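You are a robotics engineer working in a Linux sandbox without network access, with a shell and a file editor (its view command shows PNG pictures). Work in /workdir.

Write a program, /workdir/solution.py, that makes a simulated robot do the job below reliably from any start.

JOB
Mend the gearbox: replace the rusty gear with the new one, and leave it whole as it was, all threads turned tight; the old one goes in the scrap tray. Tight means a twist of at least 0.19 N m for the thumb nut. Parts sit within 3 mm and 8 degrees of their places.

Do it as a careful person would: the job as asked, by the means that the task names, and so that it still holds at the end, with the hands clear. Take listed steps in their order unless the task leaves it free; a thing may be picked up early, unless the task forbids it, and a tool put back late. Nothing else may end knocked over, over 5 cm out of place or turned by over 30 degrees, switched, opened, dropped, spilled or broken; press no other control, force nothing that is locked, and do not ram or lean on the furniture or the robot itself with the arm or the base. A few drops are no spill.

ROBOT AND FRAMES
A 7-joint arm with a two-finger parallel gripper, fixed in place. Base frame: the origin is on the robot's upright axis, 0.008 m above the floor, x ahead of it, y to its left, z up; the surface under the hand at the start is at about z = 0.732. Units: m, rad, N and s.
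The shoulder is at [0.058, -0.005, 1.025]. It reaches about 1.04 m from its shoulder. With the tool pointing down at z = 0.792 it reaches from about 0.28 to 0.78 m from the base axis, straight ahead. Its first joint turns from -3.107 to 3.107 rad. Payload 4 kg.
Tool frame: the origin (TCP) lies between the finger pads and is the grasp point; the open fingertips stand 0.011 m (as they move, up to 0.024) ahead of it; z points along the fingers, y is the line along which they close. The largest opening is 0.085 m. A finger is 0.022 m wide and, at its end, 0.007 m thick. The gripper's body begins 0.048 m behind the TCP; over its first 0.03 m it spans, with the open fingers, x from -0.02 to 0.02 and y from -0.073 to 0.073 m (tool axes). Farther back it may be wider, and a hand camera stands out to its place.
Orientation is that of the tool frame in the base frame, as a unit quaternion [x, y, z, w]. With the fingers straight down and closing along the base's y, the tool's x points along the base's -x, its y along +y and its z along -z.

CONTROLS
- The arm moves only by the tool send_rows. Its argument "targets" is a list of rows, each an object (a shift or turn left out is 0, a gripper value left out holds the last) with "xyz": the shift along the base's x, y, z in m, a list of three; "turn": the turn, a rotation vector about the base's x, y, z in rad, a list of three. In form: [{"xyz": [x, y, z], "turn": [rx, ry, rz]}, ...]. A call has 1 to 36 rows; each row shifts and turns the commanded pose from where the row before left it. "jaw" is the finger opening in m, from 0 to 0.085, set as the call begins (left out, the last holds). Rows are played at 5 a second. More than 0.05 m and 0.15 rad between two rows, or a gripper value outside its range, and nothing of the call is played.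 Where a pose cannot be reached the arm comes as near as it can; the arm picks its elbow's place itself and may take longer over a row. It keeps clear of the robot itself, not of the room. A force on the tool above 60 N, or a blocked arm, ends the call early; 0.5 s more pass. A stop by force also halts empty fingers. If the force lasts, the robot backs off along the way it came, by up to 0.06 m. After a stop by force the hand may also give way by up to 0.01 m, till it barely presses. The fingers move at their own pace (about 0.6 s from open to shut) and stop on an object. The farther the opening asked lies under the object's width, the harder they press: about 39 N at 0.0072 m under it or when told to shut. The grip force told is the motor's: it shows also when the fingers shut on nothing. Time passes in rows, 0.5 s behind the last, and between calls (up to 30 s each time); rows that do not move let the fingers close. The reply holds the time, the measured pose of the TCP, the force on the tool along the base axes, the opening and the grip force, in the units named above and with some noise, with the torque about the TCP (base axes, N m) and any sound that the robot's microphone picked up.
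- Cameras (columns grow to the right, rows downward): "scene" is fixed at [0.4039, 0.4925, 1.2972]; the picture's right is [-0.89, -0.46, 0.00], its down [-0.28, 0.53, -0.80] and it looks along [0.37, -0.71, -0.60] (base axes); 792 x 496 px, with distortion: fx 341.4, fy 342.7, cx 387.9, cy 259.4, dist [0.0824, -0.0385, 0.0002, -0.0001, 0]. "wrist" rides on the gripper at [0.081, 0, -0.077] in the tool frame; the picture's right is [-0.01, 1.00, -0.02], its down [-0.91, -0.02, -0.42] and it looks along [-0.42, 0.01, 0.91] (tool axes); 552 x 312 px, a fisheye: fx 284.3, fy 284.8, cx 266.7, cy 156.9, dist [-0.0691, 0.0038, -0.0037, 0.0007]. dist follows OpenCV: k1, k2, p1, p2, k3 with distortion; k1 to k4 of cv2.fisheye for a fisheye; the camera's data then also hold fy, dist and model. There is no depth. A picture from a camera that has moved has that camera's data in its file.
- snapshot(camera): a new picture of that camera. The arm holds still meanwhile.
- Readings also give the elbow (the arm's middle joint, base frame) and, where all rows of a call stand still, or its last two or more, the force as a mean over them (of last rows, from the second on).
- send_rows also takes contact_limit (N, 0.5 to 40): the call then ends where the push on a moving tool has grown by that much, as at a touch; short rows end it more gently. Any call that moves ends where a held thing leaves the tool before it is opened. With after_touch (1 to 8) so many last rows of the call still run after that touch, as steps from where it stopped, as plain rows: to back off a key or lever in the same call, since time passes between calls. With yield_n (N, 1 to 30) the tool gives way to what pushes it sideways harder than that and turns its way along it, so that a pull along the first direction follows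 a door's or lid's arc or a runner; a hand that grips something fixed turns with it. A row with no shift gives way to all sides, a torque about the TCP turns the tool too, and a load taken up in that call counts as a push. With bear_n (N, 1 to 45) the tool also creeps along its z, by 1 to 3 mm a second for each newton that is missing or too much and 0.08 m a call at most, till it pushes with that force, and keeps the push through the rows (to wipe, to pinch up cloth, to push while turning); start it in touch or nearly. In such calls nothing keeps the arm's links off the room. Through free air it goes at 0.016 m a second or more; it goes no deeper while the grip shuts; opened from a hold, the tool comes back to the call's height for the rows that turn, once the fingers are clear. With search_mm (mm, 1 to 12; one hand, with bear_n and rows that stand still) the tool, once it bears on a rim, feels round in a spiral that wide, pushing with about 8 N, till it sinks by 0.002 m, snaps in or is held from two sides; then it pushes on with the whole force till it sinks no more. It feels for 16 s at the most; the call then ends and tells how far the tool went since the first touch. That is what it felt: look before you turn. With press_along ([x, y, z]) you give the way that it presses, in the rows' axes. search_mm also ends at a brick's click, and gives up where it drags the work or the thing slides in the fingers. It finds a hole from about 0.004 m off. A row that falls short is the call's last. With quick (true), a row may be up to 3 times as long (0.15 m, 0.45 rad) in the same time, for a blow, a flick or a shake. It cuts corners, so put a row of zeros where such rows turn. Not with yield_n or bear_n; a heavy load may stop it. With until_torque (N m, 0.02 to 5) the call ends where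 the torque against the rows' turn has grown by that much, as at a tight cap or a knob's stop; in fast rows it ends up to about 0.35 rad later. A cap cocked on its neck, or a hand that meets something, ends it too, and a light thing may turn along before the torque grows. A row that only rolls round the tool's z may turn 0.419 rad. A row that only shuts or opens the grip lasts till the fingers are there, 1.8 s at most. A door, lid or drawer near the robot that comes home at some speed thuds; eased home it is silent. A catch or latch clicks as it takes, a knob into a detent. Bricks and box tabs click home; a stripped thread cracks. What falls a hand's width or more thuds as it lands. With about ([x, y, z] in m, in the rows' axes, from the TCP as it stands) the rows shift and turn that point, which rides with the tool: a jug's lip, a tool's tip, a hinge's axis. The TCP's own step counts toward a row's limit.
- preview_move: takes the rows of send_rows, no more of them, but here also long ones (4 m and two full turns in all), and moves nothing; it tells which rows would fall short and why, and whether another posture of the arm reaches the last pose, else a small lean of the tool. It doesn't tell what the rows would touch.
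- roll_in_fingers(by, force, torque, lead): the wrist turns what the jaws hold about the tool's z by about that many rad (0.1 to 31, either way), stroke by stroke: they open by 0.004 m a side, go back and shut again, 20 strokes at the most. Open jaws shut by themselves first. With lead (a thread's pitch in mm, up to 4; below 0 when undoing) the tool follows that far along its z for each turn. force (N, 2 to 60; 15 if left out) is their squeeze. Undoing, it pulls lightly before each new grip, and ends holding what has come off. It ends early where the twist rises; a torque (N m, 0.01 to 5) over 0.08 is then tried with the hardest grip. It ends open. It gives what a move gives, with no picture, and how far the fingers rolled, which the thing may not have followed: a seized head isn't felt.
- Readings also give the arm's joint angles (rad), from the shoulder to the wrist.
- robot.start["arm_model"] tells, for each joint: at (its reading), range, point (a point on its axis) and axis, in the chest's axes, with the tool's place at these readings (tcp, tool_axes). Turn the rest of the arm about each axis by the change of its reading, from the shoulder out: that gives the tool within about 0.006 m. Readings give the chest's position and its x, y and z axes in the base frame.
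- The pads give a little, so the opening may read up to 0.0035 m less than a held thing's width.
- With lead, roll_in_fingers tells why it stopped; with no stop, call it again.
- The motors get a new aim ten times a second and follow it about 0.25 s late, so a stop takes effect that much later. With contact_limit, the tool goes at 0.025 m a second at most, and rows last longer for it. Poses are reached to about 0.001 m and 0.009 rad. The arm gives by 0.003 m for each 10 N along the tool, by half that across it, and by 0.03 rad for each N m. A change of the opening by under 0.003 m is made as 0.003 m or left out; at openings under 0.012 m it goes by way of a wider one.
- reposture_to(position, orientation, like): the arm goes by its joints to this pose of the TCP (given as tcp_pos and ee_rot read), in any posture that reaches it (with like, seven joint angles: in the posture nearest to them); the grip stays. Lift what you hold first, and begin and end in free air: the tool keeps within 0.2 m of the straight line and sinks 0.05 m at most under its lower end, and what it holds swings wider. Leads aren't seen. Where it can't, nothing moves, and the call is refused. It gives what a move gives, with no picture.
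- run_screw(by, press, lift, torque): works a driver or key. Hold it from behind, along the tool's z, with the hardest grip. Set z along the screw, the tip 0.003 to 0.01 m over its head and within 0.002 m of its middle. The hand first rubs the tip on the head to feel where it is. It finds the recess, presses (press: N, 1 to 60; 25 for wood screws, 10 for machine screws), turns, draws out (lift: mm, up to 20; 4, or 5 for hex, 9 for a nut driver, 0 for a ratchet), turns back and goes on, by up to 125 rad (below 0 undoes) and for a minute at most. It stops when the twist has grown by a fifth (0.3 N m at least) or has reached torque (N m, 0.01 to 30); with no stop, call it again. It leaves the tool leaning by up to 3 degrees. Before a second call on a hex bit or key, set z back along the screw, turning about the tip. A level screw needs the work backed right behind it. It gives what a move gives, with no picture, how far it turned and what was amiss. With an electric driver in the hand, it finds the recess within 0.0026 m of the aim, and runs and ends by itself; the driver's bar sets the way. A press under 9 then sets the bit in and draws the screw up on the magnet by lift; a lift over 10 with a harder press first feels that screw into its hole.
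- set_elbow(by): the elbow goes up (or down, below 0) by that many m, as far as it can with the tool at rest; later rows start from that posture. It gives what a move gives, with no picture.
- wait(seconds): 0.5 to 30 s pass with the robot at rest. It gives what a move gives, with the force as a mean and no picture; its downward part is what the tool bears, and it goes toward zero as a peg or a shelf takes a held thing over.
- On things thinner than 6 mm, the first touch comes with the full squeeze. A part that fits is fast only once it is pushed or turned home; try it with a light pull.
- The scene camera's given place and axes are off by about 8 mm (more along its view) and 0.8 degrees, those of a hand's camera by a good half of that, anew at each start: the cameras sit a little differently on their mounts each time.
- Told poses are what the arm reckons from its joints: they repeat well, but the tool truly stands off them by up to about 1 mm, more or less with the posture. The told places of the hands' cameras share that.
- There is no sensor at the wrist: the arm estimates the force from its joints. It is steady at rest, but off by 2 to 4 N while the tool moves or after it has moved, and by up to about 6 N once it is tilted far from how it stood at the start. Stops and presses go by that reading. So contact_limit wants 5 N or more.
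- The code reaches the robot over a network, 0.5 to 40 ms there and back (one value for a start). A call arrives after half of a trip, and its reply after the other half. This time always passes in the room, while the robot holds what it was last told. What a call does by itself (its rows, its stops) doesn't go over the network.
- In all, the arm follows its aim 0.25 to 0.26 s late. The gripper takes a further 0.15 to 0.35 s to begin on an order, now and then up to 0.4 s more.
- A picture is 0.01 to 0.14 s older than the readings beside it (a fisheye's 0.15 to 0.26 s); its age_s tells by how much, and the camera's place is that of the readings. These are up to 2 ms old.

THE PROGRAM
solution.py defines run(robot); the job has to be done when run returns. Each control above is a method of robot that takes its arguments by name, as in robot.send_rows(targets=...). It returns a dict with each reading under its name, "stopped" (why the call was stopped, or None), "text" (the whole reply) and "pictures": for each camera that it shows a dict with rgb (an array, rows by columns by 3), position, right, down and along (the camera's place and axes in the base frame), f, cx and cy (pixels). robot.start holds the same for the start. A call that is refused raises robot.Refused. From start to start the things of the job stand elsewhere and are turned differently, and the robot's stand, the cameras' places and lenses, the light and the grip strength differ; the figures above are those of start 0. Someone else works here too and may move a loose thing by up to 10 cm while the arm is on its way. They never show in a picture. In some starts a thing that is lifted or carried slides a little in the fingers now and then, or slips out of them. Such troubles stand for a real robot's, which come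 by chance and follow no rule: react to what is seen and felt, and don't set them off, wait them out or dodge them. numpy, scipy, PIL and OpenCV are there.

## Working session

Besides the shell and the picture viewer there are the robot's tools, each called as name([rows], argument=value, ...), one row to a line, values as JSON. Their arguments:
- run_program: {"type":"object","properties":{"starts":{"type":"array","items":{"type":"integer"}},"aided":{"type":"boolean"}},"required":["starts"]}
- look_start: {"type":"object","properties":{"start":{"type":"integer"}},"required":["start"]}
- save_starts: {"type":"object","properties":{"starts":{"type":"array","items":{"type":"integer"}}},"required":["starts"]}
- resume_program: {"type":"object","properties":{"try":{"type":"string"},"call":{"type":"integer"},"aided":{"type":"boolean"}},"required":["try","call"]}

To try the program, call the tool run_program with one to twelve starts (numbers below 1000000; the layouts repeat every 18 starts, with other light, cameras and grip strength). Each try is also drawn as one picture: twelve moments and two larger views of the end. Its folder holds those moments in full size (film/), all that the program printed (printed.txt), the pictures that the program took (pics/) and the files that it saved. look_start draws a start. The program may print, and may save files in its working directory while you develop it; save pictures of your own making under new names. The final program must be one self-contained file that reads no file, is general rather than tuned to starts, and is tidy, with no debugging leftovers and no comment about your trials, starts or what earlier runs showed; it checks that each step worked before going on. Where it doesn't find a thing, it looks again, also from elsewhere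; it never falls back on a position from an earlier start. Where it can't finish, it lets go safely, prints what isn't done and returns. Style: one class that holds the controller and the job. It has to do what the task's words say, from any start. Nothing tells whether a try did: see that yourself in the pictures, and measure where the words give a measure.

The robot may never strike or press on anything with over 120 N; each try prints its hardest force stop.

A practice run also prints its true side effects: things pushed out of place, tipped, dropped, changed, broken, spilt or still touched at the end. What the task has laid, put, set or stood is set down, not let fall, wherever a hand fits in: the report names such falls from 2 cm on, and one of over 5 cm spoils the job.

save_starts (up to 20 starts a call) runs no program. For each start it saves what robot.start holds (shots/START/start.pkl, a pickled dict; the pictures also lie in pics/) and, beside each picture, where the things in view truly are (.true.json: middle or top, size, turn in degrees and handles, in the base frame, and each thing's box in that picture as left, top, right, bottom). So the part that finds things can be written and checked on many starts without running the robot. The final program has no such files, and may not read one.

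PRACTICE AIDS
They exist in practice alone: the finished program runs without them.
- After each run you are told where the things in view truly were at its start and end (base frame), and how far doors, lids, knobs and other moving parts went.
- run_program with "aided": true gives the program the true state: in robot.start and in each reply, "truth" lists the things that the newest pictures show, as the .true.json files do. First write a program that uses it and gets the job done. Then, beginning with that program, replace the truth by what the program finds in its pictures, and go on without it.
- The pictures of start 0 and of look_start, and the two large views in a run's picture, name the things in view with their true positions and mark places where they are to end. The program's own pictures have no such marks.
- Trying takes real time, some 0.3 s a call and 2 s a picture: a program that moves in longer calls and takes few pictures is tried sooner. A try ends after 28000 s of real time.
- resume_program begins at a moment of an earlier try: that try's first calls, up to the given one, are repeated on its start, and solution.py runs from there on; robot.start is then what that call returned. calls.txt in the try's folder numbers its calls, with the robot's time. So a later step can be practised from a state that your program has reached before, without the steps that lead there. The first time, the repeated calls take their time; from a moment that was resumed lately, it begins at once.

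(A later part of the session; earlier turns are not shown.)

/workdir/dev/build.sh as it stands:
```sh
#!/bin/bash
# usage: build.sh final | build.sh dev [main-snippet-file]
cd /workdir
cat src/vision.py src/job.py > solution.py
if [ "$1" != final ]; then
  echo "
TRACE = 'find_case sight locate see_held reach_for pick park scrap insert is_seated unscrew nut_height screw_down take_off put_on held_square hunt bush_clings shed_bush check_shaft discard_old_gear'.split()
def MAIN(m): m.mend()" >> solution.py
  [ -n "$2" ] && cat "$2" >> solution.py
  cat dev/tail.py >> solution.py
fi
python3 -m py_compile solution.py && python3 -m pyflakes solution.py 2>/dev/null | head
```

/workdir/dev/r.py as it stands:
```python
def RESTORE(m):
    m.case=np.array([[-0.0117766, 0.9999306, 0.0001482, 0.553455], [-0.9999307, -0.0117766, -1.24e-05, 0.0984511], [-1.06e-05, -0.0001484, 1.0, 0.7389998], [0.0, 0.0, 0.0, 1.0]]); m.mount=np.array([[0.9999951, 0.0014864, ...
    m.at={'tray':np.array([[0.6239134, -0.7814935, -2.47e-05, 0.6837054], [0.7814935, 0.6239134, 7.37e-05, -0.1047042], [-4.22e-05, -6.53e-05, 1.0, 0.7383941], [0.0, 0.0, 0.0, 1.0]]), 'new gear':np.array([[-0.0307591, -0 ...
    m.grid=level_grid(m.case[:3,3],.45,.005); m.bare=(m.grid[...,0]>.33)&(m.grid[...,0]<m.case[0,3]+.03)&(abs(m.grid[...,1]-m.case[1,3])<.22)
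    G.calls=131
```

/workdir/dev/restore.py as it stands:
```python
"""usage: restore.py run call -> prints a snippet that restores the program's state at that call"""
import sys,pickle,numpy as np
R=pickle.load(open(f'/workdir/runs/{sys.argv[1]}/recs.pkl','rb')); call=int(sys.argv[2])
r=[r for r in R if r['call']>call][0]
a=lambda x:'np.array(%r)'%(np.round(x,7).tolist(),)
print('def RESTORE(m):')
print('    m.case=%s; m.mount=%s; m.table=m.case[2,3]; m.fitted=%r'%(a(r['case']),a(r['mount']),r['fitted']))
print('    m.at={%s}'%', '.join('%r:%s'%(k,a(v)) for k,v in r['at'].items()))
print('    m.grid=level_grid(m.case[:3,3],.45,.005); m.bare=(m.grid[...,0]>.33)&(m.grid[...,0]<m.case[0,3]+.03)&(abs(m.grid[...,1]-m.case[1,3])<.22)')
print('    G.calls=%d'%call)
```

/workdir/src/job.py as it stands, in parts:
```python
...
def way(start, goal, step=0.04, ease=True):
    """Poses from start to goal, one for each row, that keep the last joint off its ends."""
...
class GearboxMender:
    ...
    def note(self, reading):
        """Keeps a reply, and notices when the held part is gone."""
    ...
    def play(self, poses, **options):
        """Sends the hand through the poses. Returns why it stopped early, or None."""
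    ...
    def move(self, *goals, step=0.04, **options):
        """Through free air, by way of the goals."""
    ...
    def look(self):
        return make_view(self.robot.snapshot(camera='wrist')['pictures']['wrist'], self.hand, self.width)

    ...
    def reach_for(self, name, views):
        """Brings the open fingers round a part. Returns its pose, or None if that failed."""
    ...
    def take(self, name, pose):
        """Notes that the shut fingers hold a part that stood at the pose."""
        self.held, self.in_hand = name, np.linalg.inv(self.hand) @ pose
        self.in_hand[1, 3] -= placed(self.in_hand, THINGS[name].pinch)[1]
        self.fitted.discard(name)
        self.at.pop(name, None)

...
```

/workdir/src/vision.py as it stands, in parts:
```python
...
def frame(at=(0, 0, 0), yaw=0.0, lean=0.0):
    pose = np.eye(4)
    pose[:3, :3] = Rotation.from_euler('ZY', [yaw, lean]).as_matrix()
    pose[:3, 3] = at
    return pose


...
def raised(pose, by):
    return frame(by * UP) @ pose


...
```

run_program(starts=[0,1,4,8,9,10], aided=true)

```text
start 0: the program ran to its end; ended at 1827 s after 836 calls; force stops 0; side effects: none; picture: runs/022_start0/film.png
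truly, at the start (base frame, m): gear case middle [0.559, 0.04, 0.763], turned -94.0 degrees; gear middle [0.644, 0.304, 0.75], turned 126.0 degrees; drive pinion middle [0.563, 0.097, 0.772], turned -94.0 degrees; drive slider middle [0.554, -0.025, 0.76], turned -94.0 degrees; slider wiper middle [0.554, -0.027, 0.767], turned -94.0 degrees; gear case cover middle [0.559, 0.045, 0.784], turned -94.0 degrees; thumb nut middle [0.512, 0.084, 0.786], turned -94.0 degrees; thumb nut middle [0.605, -0.003, 0.786], turned -94.0 degrees; scrap tray top [0.555, -0.165, 0.736], turned -88.0 degrees; green work t-shirt middle [0.672, -0.378, 0.792], its own corners (two of the hem, then the upper outer ends) [[0.709, -0.295, 0.739], [0.69, -0.335, 0.739], [0.63, -0.302, 0.755], [0.647, -0.297, 0.739]], the middle of its top edge [0.664, -0.396, 0.834], 10% lying open; scrap tray middle [0.555, -0.165, 0.745], turned -88.0 degrees; small laundry basket middle [0.668, -0.385, 0.777], turned -92.0 degrees
truly, at the end (base frame, m): gear case middle [0.559, 0.04, 0.763], turned -94.0 degrees; gear bush middle [0.56, 0.06, 0.762], turned -96.0 degrees; gear middle [0.644, 0.304, 0.75], turned 126.0 degrees; drive pinion middle [0.563, 0.097, 0.772], turned -95.0 degrees; drive slider middle [0.554, -0.025, 0.76], turned -94.0 degrees; connecting rod middle [0.406, -0.134, 0.736], turned -120.0 degrees; slider wiper middle [0.553, -0.027, 0.767], turned -94.0 degrees; gear case cover middle [0.387, 0.151, 0.742], turned -75.0 degrees; thumb nut middle [0.434, 0.036, 0.74], turned 122.0 degrees; thumb nut middle [0.434, -0.03, 0.74], turned 116.0 degrees; rusty gear middle [0.561, 0.061, 0.76], turned -93.0 degrees; scrap tray top [0.555, -0.165, 0.736], turned -88.0 degrees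; scrap tray middle [0.555, -0.165, 0.745], turned -88.0 degrees; gearbox leaflet middle [0.817, 0.033, 0.865], turned -101.0 degrees; gear board middle [0.56, 0.378, 0.741], turned -88.0 degrees
0:[12,12,0]>-,- 1:(25,12,[12,12,12])>29,29 2:(25,12,[12,12,12])>28,28 3:(25,11,[11,11,11])>28,28 4:(25,12,[12,12,12])>28,28 5:(25,12,[12,12,12])>27,27 6:(25,12,[11,11,11])>29,28 7:(25,12,[12,12,12])>29,29 8:(25,12,[12,12,12])>28,28 9:(25,12,[12,12,12])>28,28 10:(25,12,[12,12,12])>29,29 11:(25,11,[11,11,11])>29,29
sim 1827.2 real 3011 calls 836

start 1: the program ran to its end; ended at 1748 s after 796 calls; force stops 0; side effects: none; picture: runs/022_start1/film.png
truly, at the start (base frame, m): gear case middle [0.66, 0.058, 0.773], turned -150.0 degrees; gear middle [0.657, 0.329, 0.76], turned -141.0 degrees; drive pinion middle [0.71, 0.086, 0.782], turned -150.0 degrees; drive slider middle [0.604, 0.026, 0.769], turned -150.0 degrees; slider wiper middle [0.602, 0.025, 0.776], turned -150.0 degrees; gear case cover middle [0.664, 0.06, 0.794], turned -150.0 degrees; thumb nut middle [0.67, 0.121, 0.796], turned -150.0 degrees; thumb nut middle [0.65, -0.005, 0.796], turned -150.0 degrees; scrap tray top [0.705, -0.147, 0.746], turned -110.0 degrees
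truly, at the end (base frame, m): gear case middle [0.66, 0.058, 0.773], turned -150.0 degrees; gear bush middle [0.678, 0.068, 0.773], turned -146.0 degrees; gear middle [0.657, 0.329, 0.76], turned -141.0 degrees; drive pinion middle [0.71, 0.086, 0.782], turned -156.0 degrees; drive slider middle [0.604, 0.026, 0.769], turned -150.0 degrees; connecting rod middle [0.539, -0.11, 0.746], turned -169.0 degrees; slider wiper middle [0.602, 0.025, 0.776], turned -150.0 degrees; gear case cover middle [0.466, -0.005, 0.752], turned -157.0 degrees; thumb nut middle [0.6, 0.168, 0.75], turned 66.0 degrees; thumb nut middle [0.535, 0.134, 0.75], turned 75.0 degrees; rusty gear middle [0.678, 0.067, 0.77], turned -146.0 degrees; scrap tray top [0.705, -0.147, 0.746], turned -110.0 degrees; scrap tray middle [0.705, -0.147, 0.755], turned -110.0 degrees; gearbox leaflet middle [0.933, 0.154, 0.875], turned -85.0 degrees; gear board middle [0.667, 0.367, 0.751], turned -90.0 degrees
0:(6,11,[11,10,0])>-,- 1:[0]>-,- gap-0 2:(25,11,[11,11,11])>28,28 3:(25,11,[11,11,11])>28,28 4:(25,11,[11,11,11])>28,28 5:(25,12,[12,12,12])>29,29 6:(25,13,[12,12,12])>29,29 7:(25,12,[12,12,12])>29,29 8:(25,12,[12,12,12])>29,29 9:(25,12,[12,12,12])>29,29 10:(25,12,[12,12,12])>29,29 11:(25,11,[12,12,12])>29,30
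sim 1747.9 real 2604 calls 796

start 4: the program ran to its end; ended at 2008 s after 860 calls; force stops 0; side effects: none; picture: runs/022_start4/film.png
truly, at the start (base frame, m): gear case middle [0.471, 0.311, 0.772], turned -70.0 degrees; gear middle [0.52, 0.527, 0.759], turned 170.0 degrees; drive pinion middle [0.452, 0.365, 0.781], turned -70.0 degrees; drive slider middle [0.493, 0.25, 0.768], turned -70.0 degrees; slider wiper middle [0.494, 0.248, 0.776], turned -70.0 degrees; gear case cover middle [0.469, 0.316, 0.793], turned -70.0 degrees; thumb nut middle [0.41, 0.332, 0.795], turned -70.0 degrees; thumb nut middle [0.532, 0.291, 0.795], turned -70.0 degrees; scrap tray top [0.636, 0.024, 0.745], turned -90.0 degrees; green work t-shirt middle [0.748, -0.187, 0.801], its own corners (two of the hem, then the upper outer ends) [[0.775, -0.1, 0.748], [0.761, -0.142, 0.748], [0.697, -0.117, 0.764], [0.713, -0.109, 0.747]], the middle of its top edge [0.742, -0.206, 0.843], 10% lying open; scrap tray middle [0.636, 0.024, 0.754], turned -90.0 degrees; small laundry basket middle [0.745, -0.194, 0.786], turned -85.0 degrees
truly, at the end (base frame, m): gear case middle [0.471, 0.311, 0.772], turned -70.0 degrees; gear bush middle [0.464, 0.33, 0.771], turned -68.0 degrees; gear middle [0.52, 0.527, 0.759], turned 170.0 degrees; drive pinion middle [0.452, 0.365, 0.781], turned -71.0 degrees; drive slider middle [0.493, 0.25, 0.768], turned -70.0 degrees; connecting rod middle [0.311, 0.329, 0.745], turned -54.0 degrees; slider wiper middle [0.494, 0.248, 0.776], turned -70.0 degrees; gear case cover middle [0.471, 0.102, 0.751], turned -93.0 degrees; thumb nut middle [0.351, 0.267, 0.749], turned 145.0 degrees; thumb nut middle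 [0.38, 0.196, 0.749], turned 144.0 degrees; rusty gear middle [0.465, 0.331, 0.769], turned -68.0 degrees; scrap tray top [0.636, 0.024, 0.745], turned -90.0 degrees; gear board middle [0.523, 0.583, 0.75], turned -93.0 degrees; gearbox leaflet middle [0.822, 0.396, 0.874], turned -90.0 degrees; scrap tray middle [0.636, 0.024, 0.754], turned -90.0 degrees
the cover slipped out of the fingers
0:[11,10,0]>-,- gap1 1:(8,11,[10,10,0])>-,- 2:(25,11,[11,11,11])>28,28 3:(25,12,[12,12,12])>28,28 4:(25,11,[11,11,11])>28,28 5:(25,11,[11,11,11])>28,28 6:(25,11,[11,11,11])>28,28 7:(25,12,[12,12,12])>29,29 8:(25,12,[12,12,12])>29,29 9:(25,12,[12,12,12])>29,29 10:(25,11,[11,11,11])>28,29 11:(25,12,[12,12,12])>29,29
sim 2007.5 real 3257 calls 860

start 8: the program ran to its end; ended at 1839 s after 834 calls; force stops 0; side effects: none; picture: runs/022_start8/film.png
truly, at the start (base frame, m): gear case middle [0.66, 0.015, 0.771], turned -137.0 degrees; gear middle [0.794, 0.255, 0.759], turned 37.0 degrees; drive pinion middle [0.702, 0.054, 0.78], turned -137.0 degrees; drive slider middle [0.613, -0.029, 0.768], turned -137.0 degrees; gear case cover middle [0.664, 0.019, 0.792], turned -137.0 degrees; thumb nut middle [0.655, 0.079, 0.794], turned -137.0 degrees; thumb nut middle [0.665, -0.049, 0.794], turned -137.0 degrees; scrap tray top [0.746, -0.215, 0.745], turned -111.0 degrees
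truly, at the end (base frame, m): gear case middle [0.66, 0.015, 0.771], turned -137.0 degrees; gear bush middle [0.675, 0.029, 0.771], turned -133.0 degrees; gear middle [0.794, 0.255, 0.759], turned 37.0 degrees; drive pinion middle [0.702, 0.054, 0.78], turned -139.0 degrees; drive slider middle [0.613, -0.029, 0.768], turned -137.0 degrees; connecting rod middle [0.496, -0.102, 0.745], turned -151.0 degrees; slider wiper middle [0.612, -0.031, 0.775], turned -137.0 degrees; gear case cover middle [0.459, 0.05, 0.75], turned -131.0 degrees; thumb nut middle [0.565, 0.1, 0.748], turned 80.0 degrees; thumb nut middle [0.615, 0.151, 0.748], turned 99.0 degrees; rusty gear middle [0.676, 0.029, 0.769], turned -133.0 degrees; scrap tray top [0.746, -0.215, 0.745], turned -111.0 degrees; scrap tray middle [0.746, -0.215, 0.753], turned -111.0 degrees; gearbox leaflet middle [0.962, 0.035, 0.874], turned -99.0 degrees; gear board middle [0.71, 0.322, 0.749], turned -83.0 degrees
0:[0]>-,- gap1 1:(25,11,[10,10,10])>28,28 2:(25,10,[10,10,10])>28,28 3:(25,10,[10,10,10])>27,27 4:(25,11,[11,11,11])>28,27 5:(25,11,[11,11,11])>28,28 6:(25,12,[12,12,12])>28,28 7:(25,11,[11,11,11])>29,28 8:(25,10,[10,10,10])>28,28 9:(25,12,[12,12,12])>29,29 10:(25,11,[11,11,11])>29,29 11:(25,12,[12,12,12])>27,27
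sim 1838.5 real 2756 calls 834

start 9: the program ran to its end; ended at 1838 s after 832 calls; force stops 0; side effects: none; picture: runs/022_start9/film.png
truly, at the start (base frame, m): gear case middle [0.603, 0.049, 0.766], turned -36.0 degrees; gear middle [0.696, 0.294, 0.754], turned -52.0 degrees; drive pinion middle [0.557, 0.083, 0.775], turned -36.0 degrees; drive slider middle [0.655, 0.011, 0.763], turned -36.0 degrees; gear case cover middle [0.599, 0.052, 0.787], turned -36.0 degrees; thumb nut middle [0.541, 0.033, 0.789], turned -36.0 degrees; thumb nut middle [0.665, 0.066, 0.789], turned -36.0 degrees; scrap tray top [0.645, -0.203, 0.74], turned -82.0 degrees; scrap tray middle [0.645, -0.203, 0.748], turned -82.0 degrees
truly, at the end (base frame, m): gear case middle [0.603, 0.049, 0.766], turned -36.0 degrees; gear bush middle [0.587, 0.061, 0.765], turned -35.0 degrees; gear middle [0.696, 0.294, 0.754], turned -52.0 degrees; drive pinion middle [0.557, 0.083, 0.775], turned -37.0 degrees; drive slider middle [0.655, 0.011, 0.763], turned -36.0 degrees; connecting rod middle [0.453, -0.109, 0.74], turned -56.0 degrees; slider wiper middle [0.657, 0.01, 0.77], turned -36.0 degrees; gear case cover middle [0.433, 0.175, 0.745], turned -17.0 degrees; thumb nut middle [0.523, -0.05, 0.743], turned 165.0 degrees; thumb nut middle [0.458, -0.001, 0.743], turned 168.0 degrees; rusty gear middle [0.587, 0.062, 0.764], turned -36.0 degrees; scrap tray top [0.645, -0.203, 0.74], turned -82.0 degrees; scrap tray middle [0.645, -0.203, 0.748], turned -82.0 degrees; gear board middle [0.659, 0.333, 0.744], turned -88.0 degrees; gearbox leaflet middle [0.927, -0.008, 0.868], turned -80.0 degrees
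0:[1]>-,- 1:(25,12,[12,12,12])>29,29 2:(25,11,[11,11,11])>28,28 3:(25,12,[12,12,12])>29,29 4:(25,11,[11,11,11])>28,28 5:(25,12,[12,12,12])>29,28 6:(25,11,[11,11,11])>29,28 7:(25,11,[11,11,11])>29,29 8:(25,12,[12,12,12])>29,29 9:(25,13,[12,12,12])>29,29 10:(25,12,[11,11,11])>29,28 11:(25,12,[12,12,12])>29,29
sim 1838.0 real 2601 calls 832

start 10: the program ran to its end; ended at 1845 s after 832 calls; force stops 0; side effects: none; picture: runs/022_start10/film.png
truly, at the start (base frame, m): gear case middle [0.554, 0.098, 0.77], turned -91.0 degrees; gear middle [0.593, 0.32, 0.757], turned 92.0 degrees; drive pinion middle [0.555, 0.155, 0.779], turned -91.0 degrees; drive slider middle [0.553, 0.033, 0.766], turned -91.0 degrees; gear case cover middle [0.554, 0.103, 0.791], turned -91.0 degrees; thumb nut middle [0.505, 0.139, 0.793], turned -91.0 degrees; thumb nut middle [0.603, 0.057, 0.793], turned -91.0 degrees; scrap tray top [0.684, -0.105, 0.743], turned -39.0 degrees; gear board middle [0.589, 0.411, 0.748], turned -84.0 degrees
truly, at the end (base frame, m): gear case middle [0.554, 0.098, 0.77], turned -91.0 degrees; gear bush middle [0.554, 0.118, 0.769], turned -95.0 degrees; gear middle [0.593, 0.32, 0.757], turned 92.0 degrees; drive pinion middle [0.555, 0.155, 0.779], turned -83.0 degrees; drive slider middle [0.553, 0.033, 0.766], turned -91.0 degrees; connecting rod middle [0.497, -0.097, 0.743], turned -114.0 degrees; slider wiper middle [0.553, 0.031, 0.774], turned -91.0 degrees; gear case cover middle [0.382, 0.213, 0.749], turned -69.0 degrees; thumb nut middle [0.429, 0.098, 0.747], turned 116.0 degrees; thumb nut middle [0.429, 0.028, 0.747], turned 117.0 degrees; rusty gear middle [0.555, 0.118, 0.767], turned -95.0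 degrees; scrap tray middle [0.684, -0.105, 0.752], turned -39.0 degrees; gear board middle [0.589, 0.411, 0.748], turned -84.0 degrees; gearbox leaflet middle [0.873, 0.19, 0.872], turned -83.0 degrees
0:[0]>-,- 1:(25,11,[11,11,11])>29,29 2:(25,12,[12,12,12])>29,29 3:(25,12,[12,12,12])>28,28 4:(25,11,[11,11,11])>28,28 5:(25,12,[12,12,12])>29,29 6:(25,12,[12,12,12])>28,28 7:(25,12,[12,12,12])>28,29 8:(25,12,[12,12,12])>29,29 9:(25,11,[11,11,11])>28,28 10:(25,11,[11,11,11])>29,28 11:(25,12,[11,11,11])>28,29
sim 1844.7 real 3018 calls 832
```

```bash
cd /workdir && C=$(grep ">reach_for \['old gear" runs/022_start10/log.txt | sed -n 2p | sed 's/^\[\([0-9]*\).*/\1/'); echo $C; python3 dev/restore.py 022_start10 $C > dev/r.py; cat > dev/m2.py <<'E'
def TR(tag=''):
    G.m.look(); print(tag, [(t['name'][-4:], round((t['foot_top_z'][0] - G.m.table) * 1e3), t['tilt']) for t in G.truth if t['name'] in ('thrust washer', 'gear bush', 'rusty gear')], end='; ')
def MAIN(m):
    RESTORE(m)
    pose = m.reach_for('old gear', []); m.play([m.aim], jaw=0.0); m.take('old gear', pose); base = m.aim
    m.move(raised(base, 0.011), step=0.004); TR('up11'); a = m.aim
    for k in range(3):
        m.play([raised(a, d) for d in (0.007, -0.007) * 5] + [a], quick=True); TR('bob')
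    m.move(raised(base, 0.055), step=0.004); TR('up55'); a = m.aim
    for amp in (0.01, 0.02, 0.04):
        m.play([raised(a, d) for d in (2 * amp, 0) * 4] + [a], quick=True); TR(f'bob{amp}')
    m.move(a @ frame((0.04, 0, 0.01))); TR('aside')
E
cat dev/r.py dev/m2.py > dev/s.py; dev/build.sh dev dev/s.py
```

```text
131
```

resume_program(try="022_start10", call=131, aided=true)

```text
start 10: the program ran to its end; ended at 407 s after 23 calls; force stops 0; side effects: gb gear old is still touched; picture: runs/023_start10/film.png
truly, at the start (base frame, m): gear case middle [0.554, 0.098, 0.77], turned -91.0 degrees; gear middle [0.593, 0.32, 0.757], turned 92.0 degrees; drive pinion middle [0.555, 0.155, 0.779], turned -91.0 degrees; drive slider middle [0.553, 0.033, 0.766], turned -91.0 degrees; gear case cover middle [0.554, 0.103, 0.791], turned -91.0 degrees; thumb nut middle [0.505, 0.139, 0.793], turned -91.0 degrees; thumb nut middle [0.603, 0.057, 0.793], turned -91.0 degrees; scrap tray top [0.684, -0.105, 0.743], turned -39.0 degrees; gear board middle [0.589, 0.411, 0.748], turned -84.0 degrees
truly, at the end (base frame, m): gear case middle [0.554, 0.098, 0.77], turned -91.0 degrees; thrust washer middle [0.554, 0.118, 0.757], turned -91.0 degrees; gear bush middle [0.553, 0.078, 0.834], turned -91.0 degrees; gear middle [0.593, 0.32, 0.757], turned 92.0 degrees; drive pinion middle [0.555, 0.155, 0.779], turned -91.0 degrees; drive slider middle [0.553, 0.033, 0.766], turned -91.0 degrees; connecting rod middle [0.497, -0.097, 0.743], turned -114.0 degrees; gear case cover middle [0.382, 0.213, 0.749], turned -69.0 degrees; thumb nut middle [0.429, 0.098, 0.747], turned 116.0 degrees; thumb nut middle [0.429, 0.028, 0.747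], turned 117.0 degrees; rusty gear middle [0.554, 0.078, 0.833], turned -91.0 degrees; scrap tray middle [0.684, -0.105, 0.752], turned -39.0 degrees; gearbox leaflet middle [0.873, 0.19, 0.872], turned -83.0 degrees; gear board middle [0.589, 0.411, 0.748], turned -84.0 degrees
up11 [('bush', 31, 0), ('gear', 31, 0)]; bob [('bush', 30, 0), ('gear', 30, 0)]; bob [('bush', 30, 0), ('gear', 30, 0)]; bob [('bush', 30, 0), ('gear', 30, 0)]; up55 [('sher', 16, 0), ('bush', 74, 0), ('gear', 74, 0)]; bob0.01 [('sher', 16, 0), ('bush', 74, 0), ('gear', 74, 0)]; bob0.02 [('sher', 16, 0), ('bush', 75, 0), ('gear', 75, 0)]; bob0.04 [('sher', 16, 0), ('bush', 75, 0), ('gear', 74, 0)]; aside [('sher', 16, 0), ('bush', 85, 0), ('gear', 85, 0)]; sim 406.6 real 58 calls 154
```

```bash
cd /workdir && cat > dev/m2.py <<'E'
def TR(tag=''):
    G.m.look(); print(tag, [(t['name'][-4:], round((t['foot_top_z'][0] - G.m.table) * 1e3), t['tilt']) for t in G.truth if t['name'] in ('gear bush', 'rusty gear')], G.m.reading['contact_force'][2], end='; ')
def MAIN(m):
    RESTORE(m)
    pose = m.reach_for('old gear', []); m.play([m.aim], jaw=0.0); m.take('old gear', pose); base = m.aim
    side = base @ frame((0, 0.0016, 0))
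    m.move(raised(base, 0.024), raised(side, 0.024), step=0.004); TR('up24')
    m.play(way(m.aim, raised(side, 0.012), 0.001, False), contact_limit=35); TR('push')
    m.move(raised(base, 0.012)); TR('centre')
    m.note(m.robot.wait(seconds=3)); TR('wait')
    m.move(raised(base, 0.03), step=0.004); TR('up')
E
cat dev/r.py dev/m2.py > dev/s.py; dev/build.sh dev dev/s.py
```

```text
(no output)
```

resume_program(try="022_start10", call=131, aided=true)

```text
start 10: the program ran to its end; ended at 398 s after 15 calls; force stops 0; side effects: gb gear old is still touched; picture: runs/024_start10/film.png
truly, at the start (base frame, m): gear case middle [0.554, 0.098, 0.77], turned -91.0 degrees; gear middle [0.593, 0.32, 0.757], turned 92.0 degrees; drive pinion middle [0.555, 0.155, 0.779], turned -91.0 degrees; drive slider middle [0.553, 0.033, 0.766], turned -91.0 degrees; gear case cover middle [0.554, 0.103, 0.791], turned -91.0 degrees; thumb nut middle [0.505, 0.139, 0.793], turned -91.0 degrees; thumb nut middle [0.603, 0.057, 0.793], turned -91.0 degrees; scrap tray top [0.684, -0.105, 0.743], turned -39.0 degrees; gear board middle [0.589, 0.411, 0.748], turned -84.0 degrees
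truly, at the end (base frame, m): gear case middle [0.554, 0.098, 0.77], turned -91.0 degrees; thrust washer middle [0.555, 0.118, 0.757], turned -91.0 degrees; gear bush middle [0.555, 0.118, 0.798], turned -91.0 degrees; gear middle [0.593, 0.32, 0.757], turned 92.0 degrees; drive pinion middle [0.555, 0.155, 0.779], turned -91.0 degrees; drive slider middle [0.553, 0.033, 0.766], turned -91.0 degrees; connecting rod middle [0.497, -0.097, 0.743], turned -114.0 degrees; slider wiper middle [0.553, 0.031, 0.774], turned -91.0 degrees; gear case cover middle [0.382, 0.213, 0.749], turned -69.0 degrees; thumb nut middle [0.429, 0.098, 0.747], turned 116.0 degrees; thumb nut middle [0.429, 0.028, 0.747], turned 117.0 degrees; rusty gear middle [0.555, 0.118, 0.797], turned -91.0 degrees; scrap tray middle [0.684, -0.105, 0.752], turned -39.0 degrees; gear board middle [0.589, 0.411, 0.748], turned -84.0 degrees; gearbox leaflet middle [0.873, 0.19, 0.872], turned -83.0 degrees
up24 [('bush', 43, 0), ('gear', 43, 0)] -1.4; push [('bush', 31, 0), ('gear', 31, 0)] -0.2; centre [('bush', 31, 0), ('gear', 31, 0)] -1.3; wait [('bush', 31, 0), ('gear', 31, 0)] -1.0; up [('bush', 49, 0), ('gear', 49, 0)] -2.8; sim 397.9 real 48 calls 146
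```

```bash
cd /workdir && sed -i 's/0.0016/0.0032/' dev/m2.py && cat dev/r.py dev/m2.py > dev/s.py; dev/build.sh dev dev/s.py
```

```text
(no output)
```

resume_program(try="022_start10", call=131, aided=true)

```text
start 10: the program ran to its end; ended at 398 s after 15 calls; force stops 0; side effects: gb gear old is still touched; picture: runs/025_start10/film.png
truly, at the start (base frame, m): gear case middle [0.554, 0.098, 0.77], turned -91.0 degrees; gear middle [0.593, 0.32, 0.757], turned 92.0 degrees; drive pinion middle [0.555, 0.155, 0.779], turned -91.0 degrees; drive slider middle [0.553, 0.033, 0.766], turned -91.0 degrees; gear case cover middle [0.554, 0.103, 0.791], turned -91.0 degrees; thumb nut middle [0.505, 0.139, 0.793], turned -91.0 degrees; thumb nut middle [0.603, 0.057, 0.793], turned -91.0 degrees; scrap tray top [0.684, -0.105, 0.743], turned -39.0 degrees; gear board middle [0.589, 0.411, 0.748], turned -84.0 degrees
truly, at the end (base frame, m): gear case middle [0.554, 0.098, 0.77], turned -91.0 degrees; thrust washer middle [0.554, 0.118, 0.757], turned -92.0 degrees; gear bush middle [0.552, 0.118, 0.8], turned -91.0 degrees; gear middle [0.593, 0.32, 0.757], turned 92.0 degrees; drive pinion middle [0.555, 0.155, 0.779], turned -91.0 degrees; drive slider middle [0.553, 0.033, 0.766], turned -91.0 degrees; connecting rod middle [0.497, -0.097, 0.743], turned -114.0 degrees; slider wiper middle [0.553, 0.031, 0.774], turned -91.0 degrees; gear case cover middle [0.382, 0.213, 0.749], turned -69.0 degrees; thumb nut middle [0.429, 0.098, 0.747], turned 116.0 degrees; thumb nut middle [0.429, 0.028, 0.747], turned 117.0 degrees; rusty gear middle [0.553, 0.118, 0.797], turned -91.0 degrees; scrap tray middle [0.684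, -0.105, 0.752], turned -39.0 degrees; gear board middle [0.589, 0.411, 0.748], turned -84.0 degrees; gearbox leaflet middle [0.873, 0.19, 0.872], turned -83.0 degrees
up24 [('bush', 43, 0), ('gear', 43, 0)] -1.2; push [('bush', 32, 4), ('gear', 29, 2)] -2.9; centre [('bush', 34, 3), ('gear', 30, 2)] -2.6; wait [('bush', 34, 3), ('gear', 30, 2)] -2.4; up [('bush', 51, 3), ('gear', 47, 2)] -2.2; sim 398.1 real 47 calls 146
```

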